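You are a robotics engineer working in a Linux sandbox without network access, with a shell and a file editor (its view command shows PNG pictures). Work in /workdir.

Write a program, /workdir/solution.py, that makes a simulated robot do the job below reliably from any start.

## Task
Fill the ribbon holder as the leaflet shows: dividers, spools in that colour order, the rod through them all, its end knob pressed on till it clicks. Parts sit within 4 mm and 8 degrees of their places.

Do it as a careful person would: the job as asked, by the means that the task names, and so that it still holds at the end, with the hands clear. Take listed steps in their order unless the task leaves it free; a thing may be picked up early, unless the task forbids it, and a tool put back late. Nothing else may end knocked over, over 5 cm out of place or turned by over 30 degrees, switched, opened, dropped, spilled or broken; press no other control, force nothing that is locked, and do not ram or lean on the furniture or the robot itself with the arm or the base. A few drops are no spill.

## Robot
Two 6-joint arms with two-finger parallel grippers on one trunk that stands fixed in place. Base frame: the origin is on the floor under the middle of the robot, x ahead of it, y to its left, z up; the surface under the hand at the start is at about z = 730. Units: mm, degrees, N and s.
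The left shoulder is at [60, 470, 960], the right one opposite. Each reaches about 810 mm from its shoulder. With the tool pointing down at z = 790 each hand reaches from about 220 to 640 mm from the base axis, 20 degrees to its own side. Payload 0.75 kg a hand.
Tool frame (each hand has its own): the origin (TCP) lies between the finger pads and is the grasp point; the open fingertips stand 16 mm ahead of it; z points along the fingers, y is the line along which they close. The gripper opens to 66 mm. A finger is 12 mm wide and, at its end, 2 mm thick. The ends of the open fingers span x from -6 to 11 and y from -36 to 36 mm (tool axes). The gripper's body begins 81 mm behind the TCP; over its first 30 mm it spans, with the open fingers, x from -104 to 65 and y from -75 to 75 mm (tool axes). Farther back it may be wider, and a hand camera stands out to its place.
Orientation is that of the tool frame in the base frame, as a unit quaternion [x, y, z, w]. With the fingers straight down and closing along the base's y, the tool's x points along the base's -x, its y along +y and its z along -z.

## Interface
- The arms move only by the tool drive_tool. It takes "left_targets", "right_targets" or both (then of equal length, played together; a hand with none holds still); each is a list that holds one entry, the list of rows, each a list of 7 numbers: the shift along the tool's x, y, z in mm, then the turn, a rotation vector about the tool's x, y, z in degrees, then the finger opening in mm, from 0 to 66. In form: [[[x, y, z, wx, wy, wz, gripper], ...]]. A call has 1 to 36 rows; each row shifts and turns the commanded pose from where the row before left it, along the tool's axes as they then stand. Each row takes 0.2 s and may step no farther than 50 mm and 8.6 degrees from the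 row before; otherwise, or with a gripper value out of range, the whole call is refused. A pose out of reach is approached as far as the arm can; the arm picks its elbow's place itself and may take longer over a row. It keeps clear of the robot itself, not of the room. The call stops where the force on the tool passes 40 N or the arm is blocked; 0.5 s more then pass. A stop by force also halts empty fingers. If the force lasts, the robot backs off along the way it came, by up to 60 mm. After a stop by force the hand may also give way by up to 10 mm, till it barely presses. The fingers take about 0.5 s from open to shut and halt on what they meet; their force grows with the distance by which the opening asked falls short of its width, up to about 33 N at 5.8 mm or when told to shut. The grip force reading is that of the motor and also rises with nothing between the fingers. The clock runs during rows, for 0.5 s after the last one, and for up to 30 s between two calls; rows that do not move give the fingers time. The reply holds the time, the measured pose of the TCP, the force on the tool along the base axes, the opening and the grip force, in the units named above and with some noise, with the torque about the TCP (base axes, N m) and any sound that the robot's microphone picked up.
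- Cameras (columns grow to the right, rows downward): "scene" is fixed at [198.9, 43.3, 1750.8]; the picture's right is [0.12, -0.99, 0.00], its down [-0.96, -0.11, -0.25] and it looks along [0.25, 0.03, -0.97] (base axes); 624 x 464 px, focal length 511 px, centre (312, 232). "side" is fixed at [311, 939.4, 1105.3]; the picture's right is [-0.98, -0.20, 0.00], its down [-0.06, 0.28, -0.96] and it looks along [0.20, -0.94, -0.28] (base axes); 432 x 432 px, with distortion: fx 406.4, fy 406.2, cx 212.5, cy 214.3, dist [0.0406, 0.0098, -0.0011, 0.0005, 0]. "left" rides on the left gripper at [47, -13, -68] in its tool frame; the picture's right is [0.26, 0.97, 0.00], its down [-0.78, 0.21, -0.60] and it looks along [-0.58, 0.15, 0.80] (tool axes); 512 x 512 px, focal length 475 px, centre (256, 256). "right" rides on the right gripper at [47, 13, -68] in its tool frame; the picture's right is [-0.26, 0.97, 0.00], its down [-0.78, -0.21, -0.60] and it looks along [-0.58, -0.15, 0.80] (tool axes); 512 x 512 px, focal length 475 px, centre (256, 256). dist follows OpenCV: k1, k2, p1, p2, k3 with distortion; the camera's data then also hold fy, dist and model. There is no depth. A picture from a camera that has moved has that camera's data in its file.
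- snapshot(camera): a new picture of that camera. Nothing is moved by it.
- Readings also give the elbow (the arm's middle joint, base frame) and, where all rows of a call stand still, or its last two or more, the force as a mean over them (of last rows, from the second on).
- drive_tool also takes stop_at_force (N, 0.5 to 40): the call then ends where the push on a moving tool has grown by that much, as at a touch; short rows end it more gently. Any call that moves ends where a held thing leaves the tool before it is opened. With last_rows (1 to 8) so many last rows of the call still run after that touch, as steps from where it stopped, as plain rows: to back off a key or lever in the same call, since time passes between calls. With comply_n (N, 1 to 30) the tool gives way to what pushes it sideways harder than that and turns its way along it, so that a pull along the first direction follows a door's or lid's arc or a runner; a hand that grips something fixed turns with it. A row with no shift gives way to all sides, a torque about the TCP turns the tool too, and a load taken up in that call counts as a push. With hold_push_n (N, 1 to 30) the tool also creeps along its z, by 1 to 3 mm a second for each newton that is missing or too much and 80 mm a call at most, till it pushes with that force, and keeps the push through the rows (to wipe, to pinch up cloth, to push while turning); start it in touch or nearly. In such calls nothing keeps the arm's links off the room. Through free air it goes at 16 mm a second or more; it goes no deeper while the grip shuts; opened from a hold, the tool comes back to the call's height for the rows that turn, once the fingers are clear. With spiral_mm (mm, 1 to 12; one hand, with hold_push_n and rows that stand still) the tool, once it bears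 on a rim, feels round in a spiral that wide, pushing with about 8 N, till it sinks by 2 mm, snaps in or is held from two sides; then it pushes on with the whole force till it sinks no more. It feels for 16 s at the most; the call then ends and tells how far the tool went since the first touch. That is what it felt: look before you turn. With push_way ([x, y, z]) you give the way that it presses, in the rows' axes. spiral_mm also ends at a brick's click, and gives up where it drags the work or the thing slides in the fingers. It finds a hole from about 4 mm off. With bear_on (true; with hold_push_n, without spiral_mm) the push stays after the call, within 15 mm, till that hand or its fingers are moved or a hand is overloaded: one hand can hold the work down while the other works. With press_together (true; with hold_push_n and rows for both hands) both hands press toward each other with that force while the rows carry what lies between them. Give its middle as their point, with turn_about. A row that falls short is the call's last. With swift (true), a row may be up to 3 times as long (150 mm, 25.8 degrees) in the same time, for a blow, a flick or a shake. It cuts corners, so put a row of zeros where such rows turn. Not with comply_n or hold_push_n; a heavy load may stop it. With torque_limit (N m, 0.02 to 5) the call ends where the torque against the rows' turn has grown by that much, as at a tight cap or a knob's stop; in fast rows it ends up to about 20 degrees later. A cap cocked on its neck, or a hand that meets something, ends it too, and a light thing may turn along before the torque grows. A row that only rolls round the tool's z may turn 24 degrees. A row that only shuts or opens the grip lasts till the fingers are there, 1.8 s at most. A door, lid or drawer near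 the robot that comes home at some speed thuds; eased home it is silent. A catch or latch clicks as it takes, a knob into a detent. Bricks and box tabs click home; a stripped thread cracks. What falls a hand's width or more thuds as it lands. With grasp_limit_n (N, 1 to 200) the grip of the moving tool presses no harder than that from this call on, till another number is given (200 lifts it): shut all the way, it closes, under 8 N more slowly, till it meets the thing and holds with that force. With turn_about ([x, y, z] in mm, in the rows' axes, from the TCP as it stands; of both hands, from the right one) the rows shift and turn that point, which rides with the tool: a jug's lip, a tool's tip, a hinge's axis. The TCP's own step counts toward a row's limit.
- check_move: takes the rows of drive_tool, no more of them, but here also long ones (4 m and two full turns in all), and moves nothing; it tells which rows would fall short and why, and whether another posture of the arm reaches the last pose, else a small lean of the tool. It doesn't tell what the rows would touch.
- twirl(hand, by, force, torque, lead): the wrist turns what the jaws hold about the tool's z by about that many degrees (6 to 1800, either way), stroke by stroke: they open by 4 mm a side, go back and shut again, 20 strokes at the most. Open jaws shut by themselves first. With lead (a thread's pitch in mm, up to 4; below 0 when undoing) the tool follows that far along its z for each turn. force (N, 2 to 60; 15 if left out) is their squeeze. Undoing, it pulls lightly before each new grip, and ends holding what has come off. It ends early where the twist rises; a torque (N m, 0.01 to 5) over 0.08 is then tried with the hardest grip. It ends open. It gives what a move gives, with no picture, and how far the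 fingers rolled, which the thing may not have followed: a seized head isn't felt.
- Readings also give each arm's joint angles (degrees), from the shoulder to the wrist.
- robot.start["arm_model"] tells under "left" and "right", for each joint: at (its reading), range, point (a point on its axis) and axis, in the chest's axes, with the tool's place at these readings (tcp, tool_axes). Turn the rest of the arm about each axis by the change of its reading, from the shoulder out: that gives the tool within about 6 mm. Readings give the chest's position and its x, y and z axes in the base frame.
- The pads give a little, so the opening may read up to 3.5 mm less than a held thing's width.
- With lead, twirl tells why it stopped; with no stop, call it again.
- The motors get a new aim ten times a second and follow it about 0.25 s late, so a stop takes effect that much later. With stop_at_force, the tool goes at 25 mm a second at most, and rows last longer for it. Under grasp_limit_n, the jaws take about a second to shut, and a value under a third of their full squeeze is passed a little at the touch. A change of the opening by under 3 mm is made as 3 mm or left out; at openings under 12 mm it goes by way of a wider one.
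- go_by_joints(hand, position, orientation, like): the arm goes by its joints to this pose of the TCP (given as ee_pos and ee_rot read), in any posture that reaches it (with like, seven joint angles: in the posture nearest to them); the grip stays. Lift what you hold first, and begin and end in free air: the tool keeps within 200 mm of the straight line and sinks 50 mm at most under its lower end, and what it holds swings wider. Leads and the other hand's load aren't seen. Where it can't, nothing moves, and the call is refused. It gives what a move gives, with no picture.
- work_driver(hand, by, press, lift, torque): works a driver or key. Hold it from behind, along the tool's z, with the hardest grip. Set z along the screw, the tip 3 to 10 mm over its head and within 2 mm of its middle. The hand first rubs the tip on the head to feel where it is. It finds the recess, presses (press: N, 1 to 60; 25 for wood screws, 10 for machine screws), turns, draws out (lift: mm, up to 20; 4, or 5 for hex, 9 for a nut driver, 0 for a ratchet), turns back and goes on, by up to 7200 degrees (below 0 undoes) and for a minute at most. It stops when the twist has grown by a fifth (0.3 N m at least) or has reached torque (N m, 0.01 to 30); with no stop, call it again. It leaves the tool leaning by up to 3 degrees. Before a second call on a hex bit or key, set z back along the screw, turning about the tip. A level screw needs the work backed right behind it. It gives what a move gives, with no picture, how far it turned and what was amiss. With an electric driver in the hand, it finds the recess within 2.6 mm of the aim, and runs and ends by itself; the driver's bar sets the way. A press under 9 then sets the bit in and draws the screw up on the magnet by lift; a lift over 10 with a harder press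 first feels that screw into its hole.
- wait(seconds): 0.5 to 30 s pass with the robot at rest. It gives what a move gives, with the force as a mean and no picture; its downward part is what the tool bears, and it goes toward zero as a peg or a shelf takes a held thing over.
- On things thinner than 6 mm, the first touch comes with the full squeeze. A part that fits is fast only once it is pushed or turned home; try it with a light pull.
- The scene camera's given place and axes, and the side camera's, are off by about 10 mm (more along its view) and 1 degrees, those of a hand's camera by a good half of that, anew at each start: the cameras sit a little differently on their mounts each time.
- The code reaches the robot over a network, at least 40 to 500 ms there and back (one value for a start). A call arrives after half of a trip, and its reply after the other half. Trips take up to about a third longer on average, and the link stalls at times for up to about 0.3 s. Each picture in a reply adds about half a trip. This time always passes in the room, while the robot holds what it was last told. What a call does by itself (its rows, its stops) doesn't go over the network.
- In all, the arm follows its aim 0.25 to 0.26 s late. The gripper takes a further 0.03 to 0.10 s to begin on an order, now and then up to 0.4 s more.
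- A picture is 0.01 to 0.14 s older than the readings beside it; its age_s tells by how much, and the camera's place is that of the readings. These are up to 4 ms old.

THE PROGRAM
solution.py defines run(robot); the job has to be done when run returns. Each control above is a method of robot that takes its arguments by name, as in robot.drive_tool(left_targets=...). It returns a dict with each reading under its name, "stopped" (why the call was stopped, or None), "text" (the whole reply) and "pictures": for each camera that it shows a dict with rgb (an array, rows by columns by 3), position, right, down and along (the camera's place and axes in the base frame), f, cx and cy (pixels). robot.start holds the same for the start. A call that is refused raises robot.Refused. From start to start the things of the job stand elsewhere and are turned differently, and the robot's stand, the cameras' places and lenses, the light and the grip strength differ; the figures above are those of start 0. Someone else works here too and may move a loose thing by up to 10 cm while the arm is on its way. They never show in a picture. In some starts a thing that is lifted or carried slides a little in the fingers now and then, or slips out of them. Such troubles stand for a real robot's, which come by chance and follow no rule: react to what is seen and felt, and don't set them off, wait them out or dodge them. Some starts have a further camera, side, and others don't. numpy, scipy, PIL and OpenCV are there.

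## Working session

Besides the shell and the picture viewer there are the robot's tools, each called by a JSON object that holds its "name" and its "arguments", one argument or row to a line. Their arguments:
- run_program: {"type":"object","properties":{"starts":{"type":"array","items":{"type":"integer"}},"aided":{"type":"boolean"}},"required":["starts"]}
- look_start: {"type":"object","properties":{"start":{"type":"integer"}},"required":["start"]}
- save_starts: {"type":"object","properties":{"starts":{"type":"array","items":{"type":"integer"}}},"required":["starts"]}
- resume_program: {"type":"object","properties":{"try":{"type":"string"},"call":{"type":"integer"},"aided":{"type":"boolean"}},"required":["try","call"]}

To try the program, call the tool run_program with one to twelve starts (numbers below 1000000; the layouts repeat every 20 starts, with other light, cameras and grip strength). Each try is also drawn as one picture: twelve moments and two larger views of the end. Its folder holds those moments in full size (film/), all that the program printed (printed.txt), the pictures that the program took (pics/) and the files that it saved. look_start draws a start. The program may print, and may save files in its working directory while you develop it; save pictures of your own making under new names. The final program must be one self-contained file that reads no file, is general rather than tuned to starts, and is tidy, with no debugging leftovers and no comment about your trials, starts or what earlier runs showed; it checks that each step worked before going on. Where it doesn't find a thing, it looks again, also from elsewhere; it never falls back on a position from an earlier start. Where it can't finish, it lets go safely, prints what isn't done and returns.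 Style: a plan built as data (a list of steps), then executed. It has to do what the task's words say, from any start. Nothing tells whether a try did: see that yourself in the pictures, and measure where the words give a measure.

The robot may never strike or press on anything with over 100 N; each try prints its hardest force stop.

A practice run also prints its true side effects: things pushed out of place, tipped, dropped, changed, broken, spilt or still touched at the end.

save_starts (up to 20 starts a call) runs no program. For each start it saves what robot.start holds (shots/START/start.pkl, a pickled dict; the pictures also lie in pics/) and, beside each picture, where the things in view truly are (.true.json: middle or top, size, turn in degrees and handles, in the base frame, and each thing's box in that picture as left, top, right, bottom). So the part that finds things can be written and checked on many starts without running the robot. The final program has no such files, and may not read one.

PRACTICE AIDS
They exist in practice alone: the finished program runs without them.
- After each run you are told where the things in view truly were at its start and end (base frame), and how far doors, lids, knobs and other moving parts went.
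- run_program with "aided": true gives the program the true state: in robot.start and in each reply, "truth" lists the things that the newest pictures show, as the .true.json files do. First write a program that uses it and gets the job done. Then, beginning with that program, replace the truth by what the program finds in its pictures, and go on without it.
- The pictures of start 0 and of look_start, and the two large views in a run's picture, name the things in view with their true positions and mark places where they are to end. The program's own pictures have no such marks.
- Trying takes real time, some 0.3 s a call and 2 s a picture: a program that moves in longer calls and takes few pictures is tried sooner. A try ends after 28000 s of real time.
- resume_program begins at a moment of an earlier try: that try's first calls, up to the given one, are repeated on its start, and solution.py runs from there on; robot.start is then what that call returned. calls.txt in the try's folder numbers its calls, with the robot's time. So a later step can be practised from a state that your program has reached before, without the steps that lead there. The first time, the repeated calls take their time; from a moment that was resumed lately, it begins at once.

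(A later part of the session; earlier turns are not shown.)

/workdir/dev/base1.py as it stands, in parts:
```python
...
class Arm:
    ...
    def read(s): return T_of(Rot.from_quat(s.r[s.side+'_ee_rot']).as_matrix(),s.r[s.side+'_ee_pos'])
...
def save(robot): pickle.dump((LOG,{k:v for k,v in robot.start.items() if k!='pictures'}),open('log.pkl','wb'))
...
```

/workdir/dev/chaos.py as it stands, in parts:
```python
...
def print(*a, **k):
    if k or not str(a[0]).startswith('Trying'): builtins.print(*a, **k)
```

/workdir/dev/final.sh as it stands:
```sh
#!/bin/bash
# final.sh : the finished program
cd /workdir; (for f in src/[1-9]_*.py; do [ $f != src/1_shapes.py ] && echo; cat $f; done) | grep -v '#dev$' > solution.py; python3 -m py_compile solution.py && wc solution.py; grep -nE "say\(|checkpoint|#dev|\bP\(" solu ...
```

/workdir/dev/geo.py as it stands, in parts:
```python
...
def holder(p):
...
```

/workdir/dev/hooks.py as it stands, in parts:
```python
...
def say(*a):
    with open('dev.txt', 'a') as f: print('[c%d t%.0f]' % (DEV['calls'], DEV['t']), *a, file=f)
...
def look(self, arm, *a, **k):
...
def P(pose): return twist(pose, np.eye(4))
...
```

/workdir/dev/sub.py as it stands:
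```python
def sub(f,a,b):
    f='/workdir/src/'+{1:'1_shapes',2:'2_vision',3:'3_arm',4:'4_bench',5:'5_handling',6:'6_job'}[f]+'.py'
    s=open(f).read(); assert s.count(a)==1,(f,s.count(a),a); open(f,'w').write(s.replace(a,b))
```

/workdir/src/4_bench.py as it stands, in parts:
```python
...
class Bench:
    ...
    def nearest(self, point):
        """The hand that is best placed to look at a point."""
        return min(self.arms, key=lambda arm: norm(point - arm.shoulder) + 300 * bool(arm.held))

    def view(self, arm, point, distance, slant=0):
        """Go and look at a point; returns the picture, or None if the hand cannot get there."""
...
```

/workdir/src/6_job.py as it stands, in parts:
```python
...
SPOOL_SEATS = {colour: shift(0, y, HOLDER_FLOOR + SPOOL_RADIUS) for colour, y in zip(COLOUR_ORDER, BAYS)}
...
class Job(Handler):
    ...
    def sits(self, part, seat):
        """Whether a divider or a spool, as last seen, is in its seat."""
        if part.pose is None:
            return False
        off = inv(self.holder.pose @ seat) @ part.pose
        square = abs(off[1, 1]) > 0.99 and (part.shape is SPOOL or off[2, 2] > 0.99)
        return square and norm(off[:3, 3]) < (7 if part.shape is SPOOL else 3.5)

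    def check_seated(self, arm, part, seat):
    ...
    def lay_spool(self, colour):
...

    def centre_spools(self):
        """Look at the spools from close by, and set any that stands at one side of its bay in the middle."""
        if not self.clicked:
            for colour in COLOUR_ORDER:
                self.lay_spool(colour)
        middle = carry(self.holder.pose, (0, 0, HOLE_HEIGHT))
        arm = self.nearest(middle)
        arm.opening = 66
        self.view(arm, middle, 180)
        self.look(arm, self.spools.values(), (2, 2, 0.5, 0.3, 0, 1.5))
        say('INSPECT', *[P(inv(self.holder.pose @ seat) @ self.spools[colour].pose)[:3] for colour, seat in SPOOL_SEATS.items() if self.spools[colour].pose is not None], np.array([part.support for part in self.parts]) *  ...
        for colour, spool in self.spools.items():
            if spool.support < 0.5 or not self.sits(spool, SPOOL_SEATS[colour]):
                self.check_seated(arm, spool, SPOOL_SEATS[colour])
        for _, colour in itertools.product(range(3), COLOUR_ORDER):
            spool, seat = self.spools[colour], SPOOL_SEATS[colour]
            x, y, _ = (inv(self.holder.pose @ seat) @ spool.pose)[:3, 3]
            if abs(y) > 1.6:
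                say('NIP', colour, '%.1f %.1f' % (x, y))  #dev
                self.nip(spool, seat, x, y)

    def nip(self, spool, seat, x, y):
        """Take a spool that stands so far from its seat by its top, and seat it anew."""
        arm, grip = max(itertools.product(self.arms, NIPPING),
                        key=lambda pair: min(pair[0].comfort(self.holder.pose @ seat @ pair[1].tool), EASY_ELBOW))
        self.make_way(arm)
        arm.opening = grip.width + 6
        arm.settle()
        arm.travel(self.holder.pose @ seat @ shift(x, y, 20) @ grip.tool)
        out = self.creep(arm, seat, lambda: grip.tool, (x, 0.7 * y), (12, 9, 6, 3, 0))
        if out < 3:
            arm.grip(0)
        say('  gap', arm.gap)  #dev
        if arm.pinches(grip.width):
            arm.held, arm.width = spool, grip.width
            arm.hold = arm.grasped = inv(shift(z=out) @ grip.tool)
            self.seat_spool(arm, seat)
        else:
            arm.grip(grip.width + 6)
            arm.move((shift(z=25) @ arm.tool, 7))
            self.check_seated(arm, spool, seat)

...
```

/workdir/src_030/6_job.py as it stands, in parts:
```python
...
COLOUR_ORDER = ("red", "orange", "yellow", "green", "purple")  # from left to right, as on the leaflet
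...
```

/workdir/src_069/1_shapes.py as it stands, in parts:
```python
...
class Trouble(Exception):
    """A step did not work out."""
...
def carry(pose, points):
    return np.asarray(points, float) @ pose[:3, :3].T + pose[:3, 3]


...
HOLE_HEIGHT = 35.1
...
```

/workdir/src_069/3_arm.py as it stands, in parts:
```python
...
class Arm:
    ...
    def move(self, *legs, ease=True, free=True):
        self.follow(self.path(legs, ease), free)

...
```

```bash
cd /workdir; cat src/5_handling.py; python3 - <<'E'
from PIL import Image
import glob
fs=['602_left','612_left','620_left']
ims=[Image.open(f'/workdir/runs/070_start419/pics/{f}.png').convert('RGB') for f in fs]
W=sum(i.width for i in ims); o=Image.new('RGB',(W,512))
x=0
for i in ims: o.paste(i,(x,0)); x+=i.width
o.save('/workdir/tmp/m.png')
E
```

```text
# ------------------------------------------------------------------ handling

class Grip:
    """The tool's pose in a part's frame, the width between the fingers, and how far they feel down before closing."""

    def __init__(self, tool, width, sink=0):
        self.tool, self.width, self.sink = tool, width, sink


def pinch(point, width, lean, beyond, sink=0):
    """The grip that closes along a pose's y axis, leans from its z axis and ends so far beyond its origin."""
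    return Grip(point @ turn(y=-lean) @ DOWN @ shift(z=beyond - FINGER_END), width, sink)


def skim(point, width, lean, slant):
    """A grip on a flat divider's rim, with the fingertips on the ground at this slant from the vertical."""
    slant = np.radians(abs(slant))
    return pinch(point, width, lean, (1.7 - 5.05 * np.sin(slant)) / np.cos(slant), 3.5)


LEANS = (10, 15, 20, 25, 30, 35)
TIPPING = (50, -45, 45, 55, -40, -50, 60, 70, -70, 80, -80, 90)
# The grips with which parts are fitted, then those that serve only to move them or stand them up; the best first.
FITTING = {
    DIVIDER: [pinch(shift(-13, 0, 21), 4, lean, 0) for lean in LEANS],
    SPOOL: [pinch(shift(z=SPOOL_RADIUS - 9), 18, lean, 0) for lean in LEANS],
    ROD: [pinch(shift(y=11) @ turn(z=-90), 22, lean, 8) for lean in (25, 30, 35)],
    KNOB: [pinch(shift(z=10.5), 22, -35, 6.5)],
}
MOVING = {
    DIVIDER: [*FITTING[DIVIDER], *(pinch(shift(z=26), 4, lean, 0) for lean in (0, -15, -30, 45)),
              *(skim(shift(z=20.4) @ turn(x=90), 41, lean, lean) for lean in (0, 15, -15, 30, -30)),
              *(skim(shift(z=17) @ turn(z=90), 62, lean, 90 - abs(lean)) for lean in (*TIPPING, 110, -110, 130, -130))],
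    SPOOL: [*FITTING[SPOOL], *(pinch(turn(z=90), 53, lean, 5) for lean in (*TIPPING, 20, 0))],
    ROD: [*FITTING[ROD], *(pinch(shift(y=y) @ turn(z=spin), 9, 0, 5) for y in (-50, -90, -15) for spin in (90, -90))],
    KNOB: [pinch(shift(z=9.5), 22, lean, 5.5) for lean in (*LEANS, 0, *range(-10, -181, -10), *range(40, 180, 10))],
}
# The turns that leave a part looking the same.
LIKENESSES = {
    DIVIDER: [turn(z=flip) for flip in (0, 180)],
    SPOOL: [turn(y=spin) @ turn(z=flip) for spin in range(0, 360, 15) for flip in (0, 180)],
    ROD: [turn(y=spin) for spin in range(0, 360, 20)],
    KNOB: [turn(z=spin) for spin in range(0, 360, 20)],
}

Hold = namedtuple("Hold", "arm grip pose opening ease merit")
NO_HOLD = Hold(None, None, None, 0, 0, -np.inf)


def retreat(tool):
    """The steepest way up that stays between the fingers."""
    return unit((0, 0, 1) - tool[2, 1] * tool[:3, 1])


def leg(one, other, arms, grips, elbow):
    """The best pair of holds, with one hand and grip, at two places; None if there is none."""
    for grip in grips:
        pairs = [(one(arm, grip), other(arm, grip)) for arm in arms
                 if one(arm, grip).ease > elbow and other(arm, grip).ease > elbow]
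        if pairs:
            return max(pairs, key=lambda pair: pair[0].merit + pair[1].merit)
    return None


class Handler(Bench):
    """Takes parts from where they lie to where they are needed."""

    def __init__(self, robot):
        super().__init__(robot)
        self.misses = deque(maxlen=3)  # tool poses at which a grasp has just failed

    def free(self, points, margins, but):
        """Whether these points keep clear of what stands on the board."""
        return not any(thing.shape.meets(carry(inv(thing.pose), points), margins)
                       for thing in self.lying() if thing is not but)

    def room(self, part, tool, width):
        """The opening with which the hand fits round a part, at this pose and on its way there; 0 if none."""
        if tool[2, 2] > -0.45 or abs(tool[2, 1]) > 0.8 or any(abs(twist(tool, miss)).max() < 4 for miss in self.misses):
            return 0
        fitting = 0
        for play, margin in ((0, 0), (6, 0.5), (12, 1.5), (28, 2)):
            opening = min(width + play, 66)
            hand = hand_points(opening)
            points, margins = carry(tool, hand), 0.07 * (FINGER_END - hand[:, 2])
            above = points[:, 2] + BOARD_THICKNESS * (off_board(points) > margins) > margins - 0.5
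            clear = (self.free(points + back * retreat(tool), margin + margins, part) for back in (0, 20))
            if not (above.all() and all(clear)):
                break
            fitting = opening if play else 0
        return fitting

    def place(self, part, pose):
        """A function that gives the best hold, for a hand and a grip, on a part that lies at this pose."""
        @functools.cache
        def best_hold(arm, grip):
            holds = [NO_HOLD]
            for likeness in LIKENESSES[part.shape]:
                tool = pose @ likeness @ grip.tool
                opening = self.room(part, tool, grip.width)
                ease = min(arm.comfort(tool), 70 if opening >= grip.width + 12 else EASY_ELBOW) if opening else 0
                if ease > USABLE_ELBOW:
                    merit = ease + opening - 0.2 * norm(twist(tool, DOWN)[3:]) + 40 * -tool[2, 2] - 40 * abs(tool[2, 1])
                    holds.append(Hold(arm, grip, pose @ likeness, opening, ease, merit))
            return max(holds, key=lambda hold: hold.merit)
        return best_hold

    def spots(self, part):
        """Free places on the board where a part can rest, those that lie best for both hands first."""
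        middle = carry(self.left.base, (300, 0, 0))[1]
        corners = part.shape.corners
        bulk = np.array(list(itertools.product(*(np.linspace(low, high, int((high - low) / 12) + 2)
                                                 for low, high in zip(corners.min(0), corners.max(0))))))
        choices = itertools.product((-178, -110, -40, 95), range(-300, 301, 25), range(-180, 180, 30),
                                    range(len(RESTS[part.shape])))
        ranked = sorted((x + abs(y - middle) + 1.5 * abs(angle) + 150 * rest, x, y, angle, rest)
                        for x, y, angle, rest in choices)
        for _, x, y, angle, rest in ranked:
            pose = shift(x, y) @ turn(z=angle) @ RESTS[part.shape][rest]
            points = carry(pose, bulk)
            beside_mat = (abs(points[:, :2]) > (MAT_X + 3, MAT_Y + 3)).any(1)
            if beside_mat.all() and off_board(points).max() < -5 and self.free(points, np.full(len(bulk), 12), part):
                yield self.place(part, pose)

    def route(self, part, goal, arms):
        """The first leg of a part's way to its goal: the hold to take, if any, and that at a spot on the way."""
        @functools.cache
        def end(arm, grip):
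            ease = min(arm.comfort(goal @ grip.tool), 70)
            return Hold(arm, grip, goal, 0, ease, ease)

        def last_leg(place, elbow):
            return leg(end, place, arms, FITTING[part.shape], elbow)

        def relay(one, other, elbow=USABLE_ELBOW):
            return leg(one, other, self.arms, MOVING[part.shape], elbow)

        start = self.place(part, part.pose)
        direct = last_leg(start, EASY_ELBOW) or last_leg(start, USABLE_ELBOW)
        if direct:
            return direct[1], None
        spots = list(itertools.islice(self.spots(part), 200))
        for first, last, count in ((EASY_ELBOW, EASY_ELBOW, 20), (EASY_ELBOW, USABLE_ELBOW, 20),
                                   (USABLE_ELBOW, USABLE_ELBOW, len(spots))):
            for spot in spots[:count]:
                if relay(start, spot, first) and last_leg(spot, last):
                    return relay(start, spot, first)
        lasts = list(itertools.islice((spot for spot in spots if last_leg(spot, USABLE_ELBOW)), 12))
        for elbow, spot in itertools.product((EASY_ELBOW, USABLE_ELBOW), spots):
            if relay(start, spot, elbow) and any(relay(spot, last, elbow) for last in lasts):
                return relay(start, spot, elbow)
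        return None, None

    def ways_out(self, part):
        """Free shifts along the board after which a hand could take a part, the shortest first."""
        points = carry(part.pose, part.shape.points[::4]) + (0, 0, 2)
        for length, angle in itertools.product((30, 55, 80), np.radians(range(0, 360, 30))):
            step = length * np.array([np.cos(angle), np.sin(angle), 0])
            if off_board(points + step).max() < 10 and all(
                    self.free(points + share * step, np.full(len(points), margin), part)
                    for share, margin in ((0.4, 0), (1, 8))):
                place = self.place(part, shift(*step) @ part.pose)
                if any(place(arm, grip).ease >= EASY_ELBOW for arm in self.arms for grip in MOVING[part.shape]):
                    yield shift(*step)

    def drag(self, part):
        """With the shut fingertips on its top, draw a part toward a place where a hand can take it."""
        column = carry(part.pose, part.shape.middle) + np.outer(np.arange(60), (0, 0, 1))
        top = shift(*column[part.shape.depths(carry(inv(part.pose), column)) > -0.5].max(0))
        tools = [pinch(top @ turn(z=spin), 0, lean, -np.radians(5 * lean)).tool
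                 for lean in (0, 20, 40) for spin in range(0, 360, 45)]
        for way in self.ways_out(part):
            for tool, arm in itertools.product(tools, self.arms):
                if all(self.room(part, end, 0) and arm.comfort(end) > USABLE_ELBOW for end in (tool, way @ tool)):
                    say('DRAG', part.name, arm.side, way[:3, 3], twist(tool, DOWN))  #dev
                    self.make_way(arm)
                    arm.opening = 66
                    arm.travel(shift(z=25) @ tool)
                    self.look(arm)
                    arm.grip(0)
                    arm.move((shift(z=-5) @ tool, 5), (shift(z=-5) @ way @ tool, 8), free=False)
                    say('  dragged', twist(arm.tool, way @ tool), arm.force)  #dev
                    arm.move((shift(z=30) @ arm.tool, 7))
                    part.lose()
                    self.survey()
                    return
        raise Trouble(f"the {part.name} lies so that no hand can take it")

    def fetch(self, part, goal, arms):
        """Get a part into one of these hands, ready to be fitted, handing it over by way of the board if need be."""
        for _ in range(6):
            if part.pose is None:
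                raise Trouble(f"the {part.name} was not found")
            hold, spot = self.route(part, goal, arms)
            if hold is None:
                self.misses.clear()
                self.drag(part)
                continue
            say('route', part.name, hold.arm.side, 'width', hold.grip.width, 'open', hold.opening, 'ease %.0f' % hold.ease, 'tool', twist(hold.pose @ hold.grip.tool, DOWN), 'grip', twist(hold.grip.tool, DOWN), 'spot', None if spot is None else (P(spot.pose), round(spot.ease)))  #dev
            self.pick(part, hold)
            if spot is None:
                return hold.arm
            self.set_down(spot)
        raise Trouble(f"the {part.name} did not get within reach")

    def pick(self, part, hold):
        arm = hold.arm
        self.make_way(arm)
        self.grasp(part, hold, 40 * retreat(hold.pose @ hold.grip.tool))
        part.rides_on = None
        start, way = arm.tool, retreat(arm.tool)
        arm.move((shift(*20 * way) @ start, 7), ease=False, free=False)
        say('  lifted %.1f' % ((arm.tool - start)[:3, 3] @ way))  #dev
        if (arm.tool - start)[:3, 3] @ way < 8:
            arm.move((start, 7), free=False)
            self.release(arm, hold.opening)
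            self.misses.append(start)
            part.lose()
            raise Trouble(f"the {part.name} is caught on something")
        arm.move((shift(*60 * way) @ start, FAST), ease=False)

    def grasp(self, part, hold, approach):
        """Close a hand on a part, coming from this offset and looking on the way."""
        arm, grip, part.pose = hold.arm, hold.grip, hold.pose
        arm.opening = hold.opening
        arm.settle()
        arm.travel(shift(*approach) @ part.pose @ grip.tool)
        self.confirm(arm, part, 2 * part.doubt)
        for share in (0.3, 0) if hold.opening < grip.width + 20 else (0,):
            for _ in range(4):
                target = shift(*share * approach) @ part.pose @ grip.tool
                arm.move((target, 12 if hold.opening >= grip.width + 20 else 4), free=False)
                self.confirm(arm, part)
                miss = twist(inv(shift(*share * approach) @ part.pose @ grip.tool) @ arm.tool, np.eye(4))
                say('  miss', miss)  #dev
                if (abs(miss[:3]) < (2, 1.2, 2)).all():
                    break
        tool = arm.tool  #dev
        if norm(miss[:3]) < 5:
            if grip.sink:
                arm.move((shift(z=-grip.sink) @ target, 2), free=False)
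                say('  sunk', twist(arm.tool, tool), arm.force)  #dev
            arm.grip(0)
        say('  gap', arm.gap, arm.reply[arm.side + '_grip_force'], twist(inv(tool) @ arm.tool, np.eye(4)))  #dev
        if not arm.pinches(grip.width):
            self.misses.append(part.pose @ grip.tool)
            part.lose()
            arm.grip(hold.opening)
            raise Trouble(f"the {part.name} was not gripped")
        slide = twist(inv(arm.tool) @ part.pose @ grip.tool, np.eye(4)) * [1, 0, 1, 0, 1, 0]
        arm.held, arm.width = part, grip.width
        arm.hold = arm.grasped = nudge(np.eye(4), slide) @ inv(grip.tool)

    def lower(self, arm, pose, depth):
        """Let the held part down to so far below a pose, in steps that cannot press hard; returns the height left."""
        height = (arm.tool @ arm.hold - pose)[2, 3]
        while height > -depth + 1:
            target = max(height - 4.5, -depth) if height < 8 else 2
            arm.move((shift(z=target) @ pose @ inv(arm.hold), 4), free=False)
            before, height = height, (arm.tool @ arm.hold - pose)[2, 3]
            say('  lower %.1f' % target, twist(arm.tool @ arm.hold, pose), arm.force)  #dev
            if before - height < 0.5 * (before - target):
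                break
        return height

    def let_go(self, arm, opening, wipe=False):
        """Ease the grip and let the part come to rest between the pads, then open.

        With wipe, the loosened fingers first slide a little way down the part, which frees it if it clings to a pad.
        """
        arm.held = None
        arm.grip(arm.width - 0.6, *[arm.width + 2.8] * (opening > arm.width + 6))
        start = arm.tool
        for depth in (5, 9, 13, 17, 21, 25) if wipe else ():
            arm.move((shift(z=-depth) @ start, 3), free=False)
            say('  wipe', depth, twist(arm.tool, start), arm.force)  #dev
            if start[2, 3] - arm.tool[2, 3] > 2.5:
                break
        arm.grip(opening)

    def withdraw(self, arm):
        away = unit(retreat(arm.tool) - arm.tool[:3, 2])
        arm.move((shift(*22 * away) @ arm.tool, 7), (shift(*40 * away) @ arm.tool, FAST), ease=False)

    def release(self, arm, opening):
        arm.held.pose = arm.tool @ arm.hold
        self.let_go(arm, opening)
        self.withdraw(arm)

    def stands_free(self, arm, part):
        """Whether a part just let go has stayed midway between the open fingers."""
        before = part.pose
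        self.look(arm, [part], 2 * part.doubt)
        say('  free', twist(part.pose, before), part.seen, part.support)  #dev
        return part.support > 0.6 and abs(twist(part.pose, before)[:3] @ arm.tool[:3, 1]) < 5

    def set_down(self, spot):
        arm, part = spot.arm, spot.arm.held
        arm.travel(shift(z=10) @ spot.pose @ inv(arm.hold))
        self.look(arm)
        self.lower(arm, spot.pose, 6)
        for wipe in (False, True, True, True):
            part.pose = nudge(spot.pose, twist(arm.tool @ arm.hold, spot.pose) * [1, 1, 0, 0, 0, 1])
            part.doubt = LEVEL_DOUBT
            self.let_go(arm, spot.opening, wipe)
            if part.shape is not DIVIDER or self.stands_free(arm, part):
                break
            arm.grip(0)
            say('REGRIP', part.name, arm.gap)  #dev
            if not arm.pinches(arm.width):
                break
        if arm.opening < spot.opening:
            arm.grip(spot.opening)
        self.withdraw(arm)
        before = part.pose  #dev
        self.confirm(arm, part, 2 * part.doubt, SLANTS)
        say('  stands', twist(part.pose, before))  #dev

    def empty_hands(self):
        """Set down what the hands hold, on any spots that they reach."""
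        for arm in (arm for arm in self.arms if arm.held):
            grip = Grip(inv(arm.hold), arm.width)
            spot = next((spot(arm, grip) for spot in self.spots(arm.held) if spot(arm, grip).ease), None)
            if spot is None:
                raise Trouble(f"there is no room to put the {arm.held.name} down")
            self.make_way(arm)
            self.set_down(spot)
```

View /workdir/tmp/m.png

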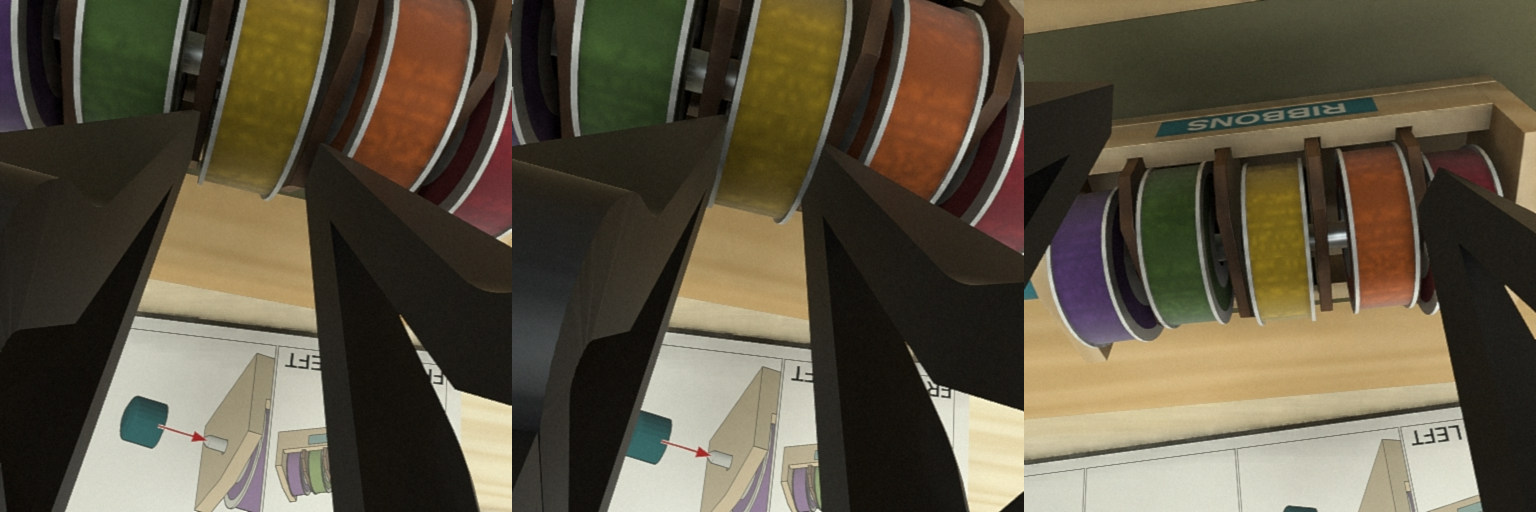

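```bash
cd /workdir; cat > tmp/s1.py <<'E'
import glob,re,numpy as np
rows=[];pre=[];post=[];nn=[]
for d in sorted(glob.glob('runs/06[3-9]_*')+glob.glob('runs/070_*')):
    try: L=open(d+'/dev.txt').read().splitlines()
    except: continue
    ins=[i for i,l in enumerate(L) if 'INSPECT' in l]
    v=[l for l in L if 'VERDICT div' in l]
    if len(ins)<2 or not v: continue
    def arr(l): return [np.array(m.split(),float) for m in re.findall(r'\[([-\d\. ]+)\]',l)]
    a=arr(L[ins[-1]]); b=arr(L[ins[0]])
    if len(a)<6 or len(b)<6: continue
    post.append(np.array(a[:5])); pre.append(np.array(b[:5]))
    nips=[l for l in L[ins[-1]:] if ' NIP ' in l]; nn.append(len(nips))
    y,x=arr(v[0])[:2]
    if not nips: rows.append(np.c_[np.array(a[:5])[:,:2],x,y])
R=np.array(rows); print(R.shape, 'post nips per run', np.bincount(nn))
print('x est - truth mean per spool',(R[...,0]-R[...,2]).mean(0).round(2),'std',(R[...,0]-R[...,2]).std(0).round(2))
print('y est - truth mean per spool',(R[...,1]-R[...,3]).mean(0).round(2),'std',(R[...,1]-R[...,3]).std(0).round(2))
pre=np.array(pre);post=np.array(post)
e=np.arange(-5,4.6,0.5)
print(e)
print('pre x',np.histogram(pre[...,0],e)[0]); print('post x',np.histogram(post[...,0],e)[0]); print('truth x',np.histogram(R[...,2],e)[0])
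print('pre y',np.histogram(pre[...,1],e)[0]); print('post y',np.histogram(post[...,1],e)[0])
for b in (0,0.5):
  t=np.hypot(post[...,0]+b,post[...,1]).max(1); print(b,[ (th,(t>th).mean().round(2)) for th in (3.3,3.5,3.6,3.7,3.8,4.0,4.2)])
print('y>1.6',(abs(post[...,1]).max(1)>1.6).mean())
E
python3 tmp/s1.py; sed -n 160,283p src/1_shapes.py
```

```text
(33, 5, 4) post nips per run [33  7  8  1  0  1  2]
x est - truth mean per spool [-0.91 -0.72 -0.76 -0.52 -0.33] std [0.75 0.54 0.71 0.51 0.63]
y est - truth mean per spool [-0.22 -0.11 -0.3  -0.09  0.04] std [0.4  0.38 0.5  0.45 0.45]
[-5.  -4.5 -4.  -3.5 -3.  -2.5 -2.  -1.5 -1.  -0.5  0.   0.5  1.   1.5
  2.   2.5  3.   3.5  4.   4.5]
pre x [ 1 16 53 18  8  7 11  9 17  7 15 19 12 11 25 29  2  0  0]
post x [ 0  2 26 36 10 18 10 24 14 25 20 21 17 22 12  3  0  0  0]
truth x [ 0  0  2  9  7 17 23 14  9 10 11 13 12 16 13  8  0  1  0]
pre y [ 2  1  3  2  5 10 14 26 25 29 41 27 27 22  9 11  6  0  0]
post y [ 0  0  1  1  5  4 17 28 41 42 49 38 21  5  3  2  3  0  0]
0 [(3.3, np.float64(0.69)), (3.5, np.float64(0.58)), (3.6, np.float64(0.58)), (3.7, np.float64(0.5)), (3.8, np.float64(0.46)), (4.0, np.float64(0.25)), (4.2, np.float64(0.13))]
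0.5 [(3.3, np.float64(0.54)), (3.5, np.float64(0.27)), (3.6, np.float64(0.21)), (3.7, np.float64(0.15)), (3.8, np.float64(0.1)), (4.0, np.float64(0.08)), (4.2, np.float64(0.04))]
y>1.6 0.34615384615384615
            slope = rays[near] @ normals.T + 1e-12
            reach = (offsets - 0.08 - normals @ eye) / slope
            hidden[near] |= np.where(slope < 0, reach, 0).max(1) < np.where(slope > 0, reach, 1).min(1)
        return hidden


BOARD_X, BOARD_Y = (-215.2, 133.5), (-360, 360)
MAT_X, MAT_Y, MAT_TOP = 65.4, 105, 0.8
HOLDER_END, HOLDER_WALL, HOLDER_FLOOR, HOLDER_SIDE, HOLDER_TOP = 76, 7.9, 8, 25.8, 53
HOLE_HEIGHT = 35.1
GROOVES = (42, 14, -14, -42)
BAYS = (56, 28, 0, -28, -56)
RACK_X, RACK_SLOTS = 40, (-190, -230, -270, -310)
RAILS_X, RAILS_Y = -110, (-330, -70)
STAND_X, STAND_Y, STAND_HEIGHT = -130, 200, 18.5
DIVIDER_HEIGHT = 41
SPOOL_RADIUS, SPOOL_HALF = 27, 9
ROD_SHAFT, ROD_TIP = 142, 164
KNOB_RADIUS, KNOB_HEIGHT = 10.8, 18  # the rod's head is as large
KNOB_LIP = 4.2  # how far from home the knob's catch begins
FINGER_END = 16


def board_shape():
    """The work board with its mat, divider rack, spool rails and rod stand."""
    shape = Shape()
    (x0, x1), (y0, y1) = BOARD_X, BOARD_Y
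    shape.loop([(x0, y0, 0), (x1, y0, 0), (x1, y1, 0), (x0, y1, 0)])
    shape.loop([(x * MAT_X, y * MAT_Y, MAT_TOP) for x, y in ((-1, -1), (1, -1), (1, 1), (-1, 1))])
    ends = [RACK_SLOTS[0] + 15] + [y + gap for y in RACK_SLOTS for gap in (2.8, -2.8)] + [RACK_SLOTS[-1] - 15]
    for side in (-1, 1):
        for high, low in zip(ends[::2], ends[1::2]):
            shape.box((RACK_X + side * 14, RACK_X + side * 26), (low, high), (0, 13.8))
        shape.box((RAILS_X + side * 19.2, RAILS_X + side * 28.8), RAILS_Y, (0, 6.3))
        for y in (STAND_Y - 50, STAND_Y + 50):
            shape.box((STAND_X + side * 5.2, STAND_X + side * 15), (y - 4, y + 4), (0, 20))
        shape.box((STAND_X - 5.2, STAND_X + 5.2), (STAND_Y + side * 46, STAND_Y + side * 54), (0, 13.7))
    return shape.finish()


def holder_shape():
    """Origin under its middle; the rod runs along y and enters at the +y end."""
    shape = Shape()
    inner = HOLDER_END - HOLDER_WALL
    ends = [inner] + [y + gap for y in GROOVES for gap in (2.6, -2.6)] + [-inner]
    for side, hole in ((1, 5.4), (-1, 3.6)):
        faces = sorted([side * inner, side * HOLDER_END])
        shape.prism([(-36, 0), (36, 0), (36, 47.9), (0, HOLDER_TOP), (-36, 47.9)], 1, *faces)
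        for y in faces:
            shape.ring((0, y, HOLE_HEIGHT), hole)
        shape.box((side * 31.9, side * 36), (-inner, inner), (0, HOLDER_SIDE))
        for high, low in zip(ends[::2], ends[1::2]):
            shape.box((side * 28, side * 31.9), (low, high), (HOLDER_FLOOR, HOLDER_SIDE))
    shape.box((-31.9, 31.9), (-inner, inner), (0, HOLDER_FLOOR))
    return shape.finish()


def divider_shape():
    """Origin in the middle of its lower edge; its faces look along y."""
    shape = Shape()
    top = DIVIDER_HEIGHT - 0.3
    shape.prism([(-30.9, 0), (30.9, 0), (30.9, 29.7), (20, top), (-20, top), (-30.9, 29.7)], 1, -1.95, 1.95)
    for y in (-1.95, 1.95):
        shape.ring((0, y, 26.8), 6.2)
    return shape.finish()


def spool_shape():
    """Origin in its middle; its axis is y."""
    shape = Shape()
    shape.drum(26, -7.9, 7.9)
    for side in (-1, 1):
        face = side * SPOOL_HALF
        rims = [(face, rim) for rim in (SPOOL_RADIUS, 23, 15.1, 7.9)] + [(side * 7.9, SPOOL_RADIUS)]
        shape.drum(SPOOL_RADIUS, *sorted([side * 7.9, face]), rims=rims)
    return shape.finish()


def rod_shape():
    """Origin under its head; the tip points along -y."""
    shape = Shape()
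    shape.drum(11, 1.5, 16, rims=[(0.4, 10.6), (16.5, 10.7)])
    shape.drum(4.5, -ROD_SHAFT + 1, 1.5)
    shape.drum(2.9, -ROD_TIP + 2, -ROD_SHAFT - 1, rims=[(-ROD_TIP + 1, 2.2)])
    return shape.finish()


def knob_shape():
    """Origin at the mouth of its hole; the dome looks along z."""
    shape = Shape()
    shape.drum(KNOB_RADIUS, 0, 16.7, axis=2, rims=[(-0.1, 3.4), (0.2, 10.7), (16.7, 10.72)])
    return shape.finish()


def finger_corner(opening, side, back, near, outer):
    """A corner of a finger's cross-section, so far back from its end (tool frame)."""
    x = 5.05 + 0.19 * back if near else -5.05 - 0.358 * back
    y = opening / 2 + 0.1 * back + outer * (1.85 + 0.347 * back)
    return np.array([x, side * y, FINGER_END - back])


def fingers_shape(opening):
    """The edges of both fingers that stand out against the background."""
    shape = Shape()
    for side in (-1, 1):
        shape.line(finger_corner(opening, side, 0, False, 0), finger_corner(opening, side, 0, True, 0))
        for near in (False, True):
            shape.line(*(finger_corner(opening, side, back, near, near) for back in (0, 50)))
    return shape.finish()


@functools.cache
def hand_points(opening):
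    """Points that outline the fingers, their slide and what stands out on both sides of it (tool frame)."""
    fingers = itertools.product((-1, 1), range(0, 67, 6), (0, 1), (0, 1))
    slide = itertools.product(range(-33, 34, 11), range(-75, 76, 15), (-78, -110))
    camera = itertools.product((40, 52, 65), range(-28, 29, 14), (-64, -84))
    housing = itertools.product(range(-104, -40, 12), range(-24, 25, 12), (-88, -125))
    return np.array([*(finger_corner(opening, *corner) for corner in fingers), *slide, *camera, *housing], float)


BOARD, HOLDER, DIVIDER = board_shape(), holder_shape(), divider_shape()
SPOOL, ROD, KNOB = spool_shape(), rod_shape(), knob_shape()
```

```bash
cd /workdir; cp -r src src_070; python3 - <<'E'
exec(open('dev/sub.py').read())
s=open('src/6_job.py').read()
a=s.index('    def centre_spools(self):'); b=s.index('    def nip(self, spool, seat, x, y):')
new='''    def spool_offsets(self):
        """Look at all spools from close by; returns how far each stands from its seat, across and along the rod."""
        middle = carry(self.holder.pose, (0, 0, HOLE_HEIGHT))
        arm = self.nearest(middle)
        arm.opening = 66
        self.view(arm, middle, 180)
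        self.look(arm, self.spools.values(), (2, 2, 0.5, 0.3, 0, 1.5))
        say('INSPECT', *[P(inv(self.holder.pose @ seat) @ self.spools[colour].pose)[:3] for colour, seat in SPOOL_SEATS.items() if self.spools[colour].pose is not None], np.array([part.support for part in self.parts]) * 100)  #dev
        for colour, spool in self.spools.items():
            if spool.support < 0.5 or not self.sits(spool, SPOOL_SEATS[colour]):
                self.check_seated(arm, spool, SPOOL_SEATS[colour])
        return {colour: (inv(self.holder.pose @ seat) @ self.spools[colour].pose)[:2, 3]
                for colour, seat in SPOOL_SEATS.items()}

    def centre_spools(self):
        """Set any spool that stands at one side of its bay in the middle, and look again: its neighbours may move."""
        if not self.clicked:
            for colour in COLOUR_ORDER:
                self.lay_spool(colour)
        for leeway in np.linspace(1.6, 2.1, 12):
            colour, (x, y) = max(self.spool_offsets().items(), key=lambda entry: abs(entry[1][1]))
            if abs(y) < leeway:
                return
            say('NIP', colour, '%.1f %.1f' % (x, y))  #dev
            self.nip(self.spools[colour], SPOOL_SEATS[colour], x, y)
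        raise Trouble("the spools do not stay in the middle of their bays")

'''
open('src/6_job.py','w').write(s[:a]+new+s[b:])
E
dev/final.sh; dev/b.sh dev/full.py; cat dev/hooks.py | head -70; grep -n "CHECKPOINT" runs/070_start419/dev.txt | tail -5
```

```text
 1963 11487 95614 solution.py
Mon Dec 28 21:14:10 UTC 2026
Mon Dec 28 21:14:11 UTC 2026

# ---------------- dev hooks
import pickle, time, os
np.set_printoptions(suppress=True, linewidth=200, precision=1)
DEV = dict(n=0, calls=0, log=[], truth=None, t=0)
def say(*a):
    with open('dev.txt', 'a') as f: print('[c%d t%.0f]' % (DEV['calls'], DEV['t']), *a, file=f)
class Rec:
    def __init__(s, robot): s.r = robot; s.start = DEV['start'] = robot.start; s.Refused = robot.Refused
    def __getattr__(s, name):
        if name.startswith('__') or name == 'r': raise AttributeError(name)
        f = getattr(s.r, name)
        def call(**kw):
            r = f(**kw); DEV['calls'] += 1; DEV['t'] = r.get('clock', DEV['t'])
            if name == 'snapshot': DEV['shot'] = r['pictures'][kw['camera']]
            if r.get('truth'): DEV['truth'] = r['truth']
            extra = [l for l in r['text'].split('\n') if not l.startswith(('left', 'right', 'chest', 'clock', 'stops so far'))]
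            if name != 'snapshot' and (extra or r['stopped']): say('  TEXT', r['stopped'], extra)
            return r
        return call
    def __getstate__(s): return {}
def overlay(fits, label):
    p = fits[-1].picture; keep = p.camera
    im = (255 * (p.rgb[:, :, ::-1] / 255) ** .75).astype(np.uint8).copy()
    for fit in fits:
        p.camera = fit.camera
        if len(fit.points) >= 8:
            px = p.project(fit.points); off, w = p.find_edges(px, fit.normals, 3)
            for q, a, o in zip(px, w, off):
                cv2.circle(im, tuple((q * 16).astype(int)), 14, (255, 0, 0) if a < .2 else (0, 255, 0) if abs(o) < 1 else (0, 0, 255), -1, cv2.LINE_AA, 4)
    p.camera = keep
    if im.shape[0] == im.shape[1]: im = im[::-1, ::-1].copy()
    cv2.putText(im, label, (3, 18), 0, .65, (0, 255, 255), 2)
    cv2.imwrite('v%03d.jpg' % DEV['calls'], im, [1, 88])
_fit_init = Fit.__init__
FITS = []
def _fit(self, *a, **k): _fit_init(self, *a, **k); FITS.append(self)
Fit.__init__ = _fit
_look = Bench.look
def look(self, arm, *a, **k):
    FITS.clear(); T0 = arm.tool; h0 = arm.hold; e0 = arm.errors.copy()
    try: return _look(self, arm, *a, **k)
    finally:
        if FITS:
            f = FITS[-1]; f = ([x for x in FITS if x.things[1:] and x.things[1].seen == self.holder.seen and x.things[1].support == self.holder.support] or [f])[-1]; held = [x for x in FITS[:-1] if len(x.things) == 1]; held = [x for x in held if x.things[0].pose is arm.hold] or held[:1]
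            say('  look', arm.side[0], 'n%d sup%.2f' % (len(f.points), f.support), 'dtool', twist(arm.tool, T0),
                ' '.join('%s:%d/%.2f' % (t.name.replace('divider ', 'd').replace(' spool', ''), t.seen, t.support) for t in f.things if t.seen > 10),
                ('HELD %d/%.2f %s' % (held[0].things[0].seen, held[0].things[0].support, twist(arm.hold, h0))) if held and arm.held else '')
            overlay(held + [f], '%d %s' % (DEV['calls'], arm.side))
            if DEV.get('keep'): pickle.dump(dict(shot=DEV['shot'], side=arm.side, mount=arm.mount, gap=arm.gap, fits=[dict(camera=x.camera, things=[(t.name, t.pose, t.seen, t.support) for t in x.things]) for x in held + [f]]), open('k%03d.pkl' % DEV['calls'], 'wb'))
Bench.look = look
def P(pose): return twist(pose, np.eye(4))
def things_of(b): return [b.holder] + b.parts
def checkpoint(bench, name):
    name += '2' * os.path.exists('cp_%s.pkl' % name); say('CHECKPOINT', name)
    th = things_of(bench)
    arms = [{k: (th.index(v) if k in ('held', 'released') and v is not None else v) for k, v in a.__dict__.items() if k not in ('robot', 'chain')} for a in bench.arms]
    plain = lambda d: {k: v for k, v in d.items() if isinstance(v, (np.ndarray, int, float, str, tuple, bool, type(None))) and not (isinstance(v, tuple) and v and isinstance(v[0], Arm))}
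    pickle.dump(dict(start=DEV['start'], arms=arms, things=[plain(t.__dict__) for t in th], bench=plain(bench.__dict__), calls=DEV['calls']), open('cp_%s.pkl' % name, 'wb'))
def restore(robot, path):
    d = pickle.load(open(path, 'rb')); robot.start = DEV['start'] = d['start']; DEV['calls'] = d['calls']
    bench = Job(robot); th = things_of(bench)
    for a, x in zip(bench.arms, d['arms']):
        a.__dict__.update(x); a.held = None if x['held'] is None else th[x['held']]; a.released = None if x.get('released') is None else th[x['released']]
    for t, x in zip(th, d['things']): t.__dict__.update(x)
    bench.__dict__.update(d['bench']); bench.holder.pose[2, 3] = MAT_TOP
    return bench

def resume(robot, paths):
    """Pick the checkpoint whose joints match the present readings."""
313:[c500 t899] CHECKPOINT both
334:[c521 t926] CHECKPOINT started
342:[c535 t950] CHECKPOINT fit_knob
363:[c566 t1008] CHECKPOINT centre_spools2
364:[c568 t1014] CHECKPOINT stand_clear
```

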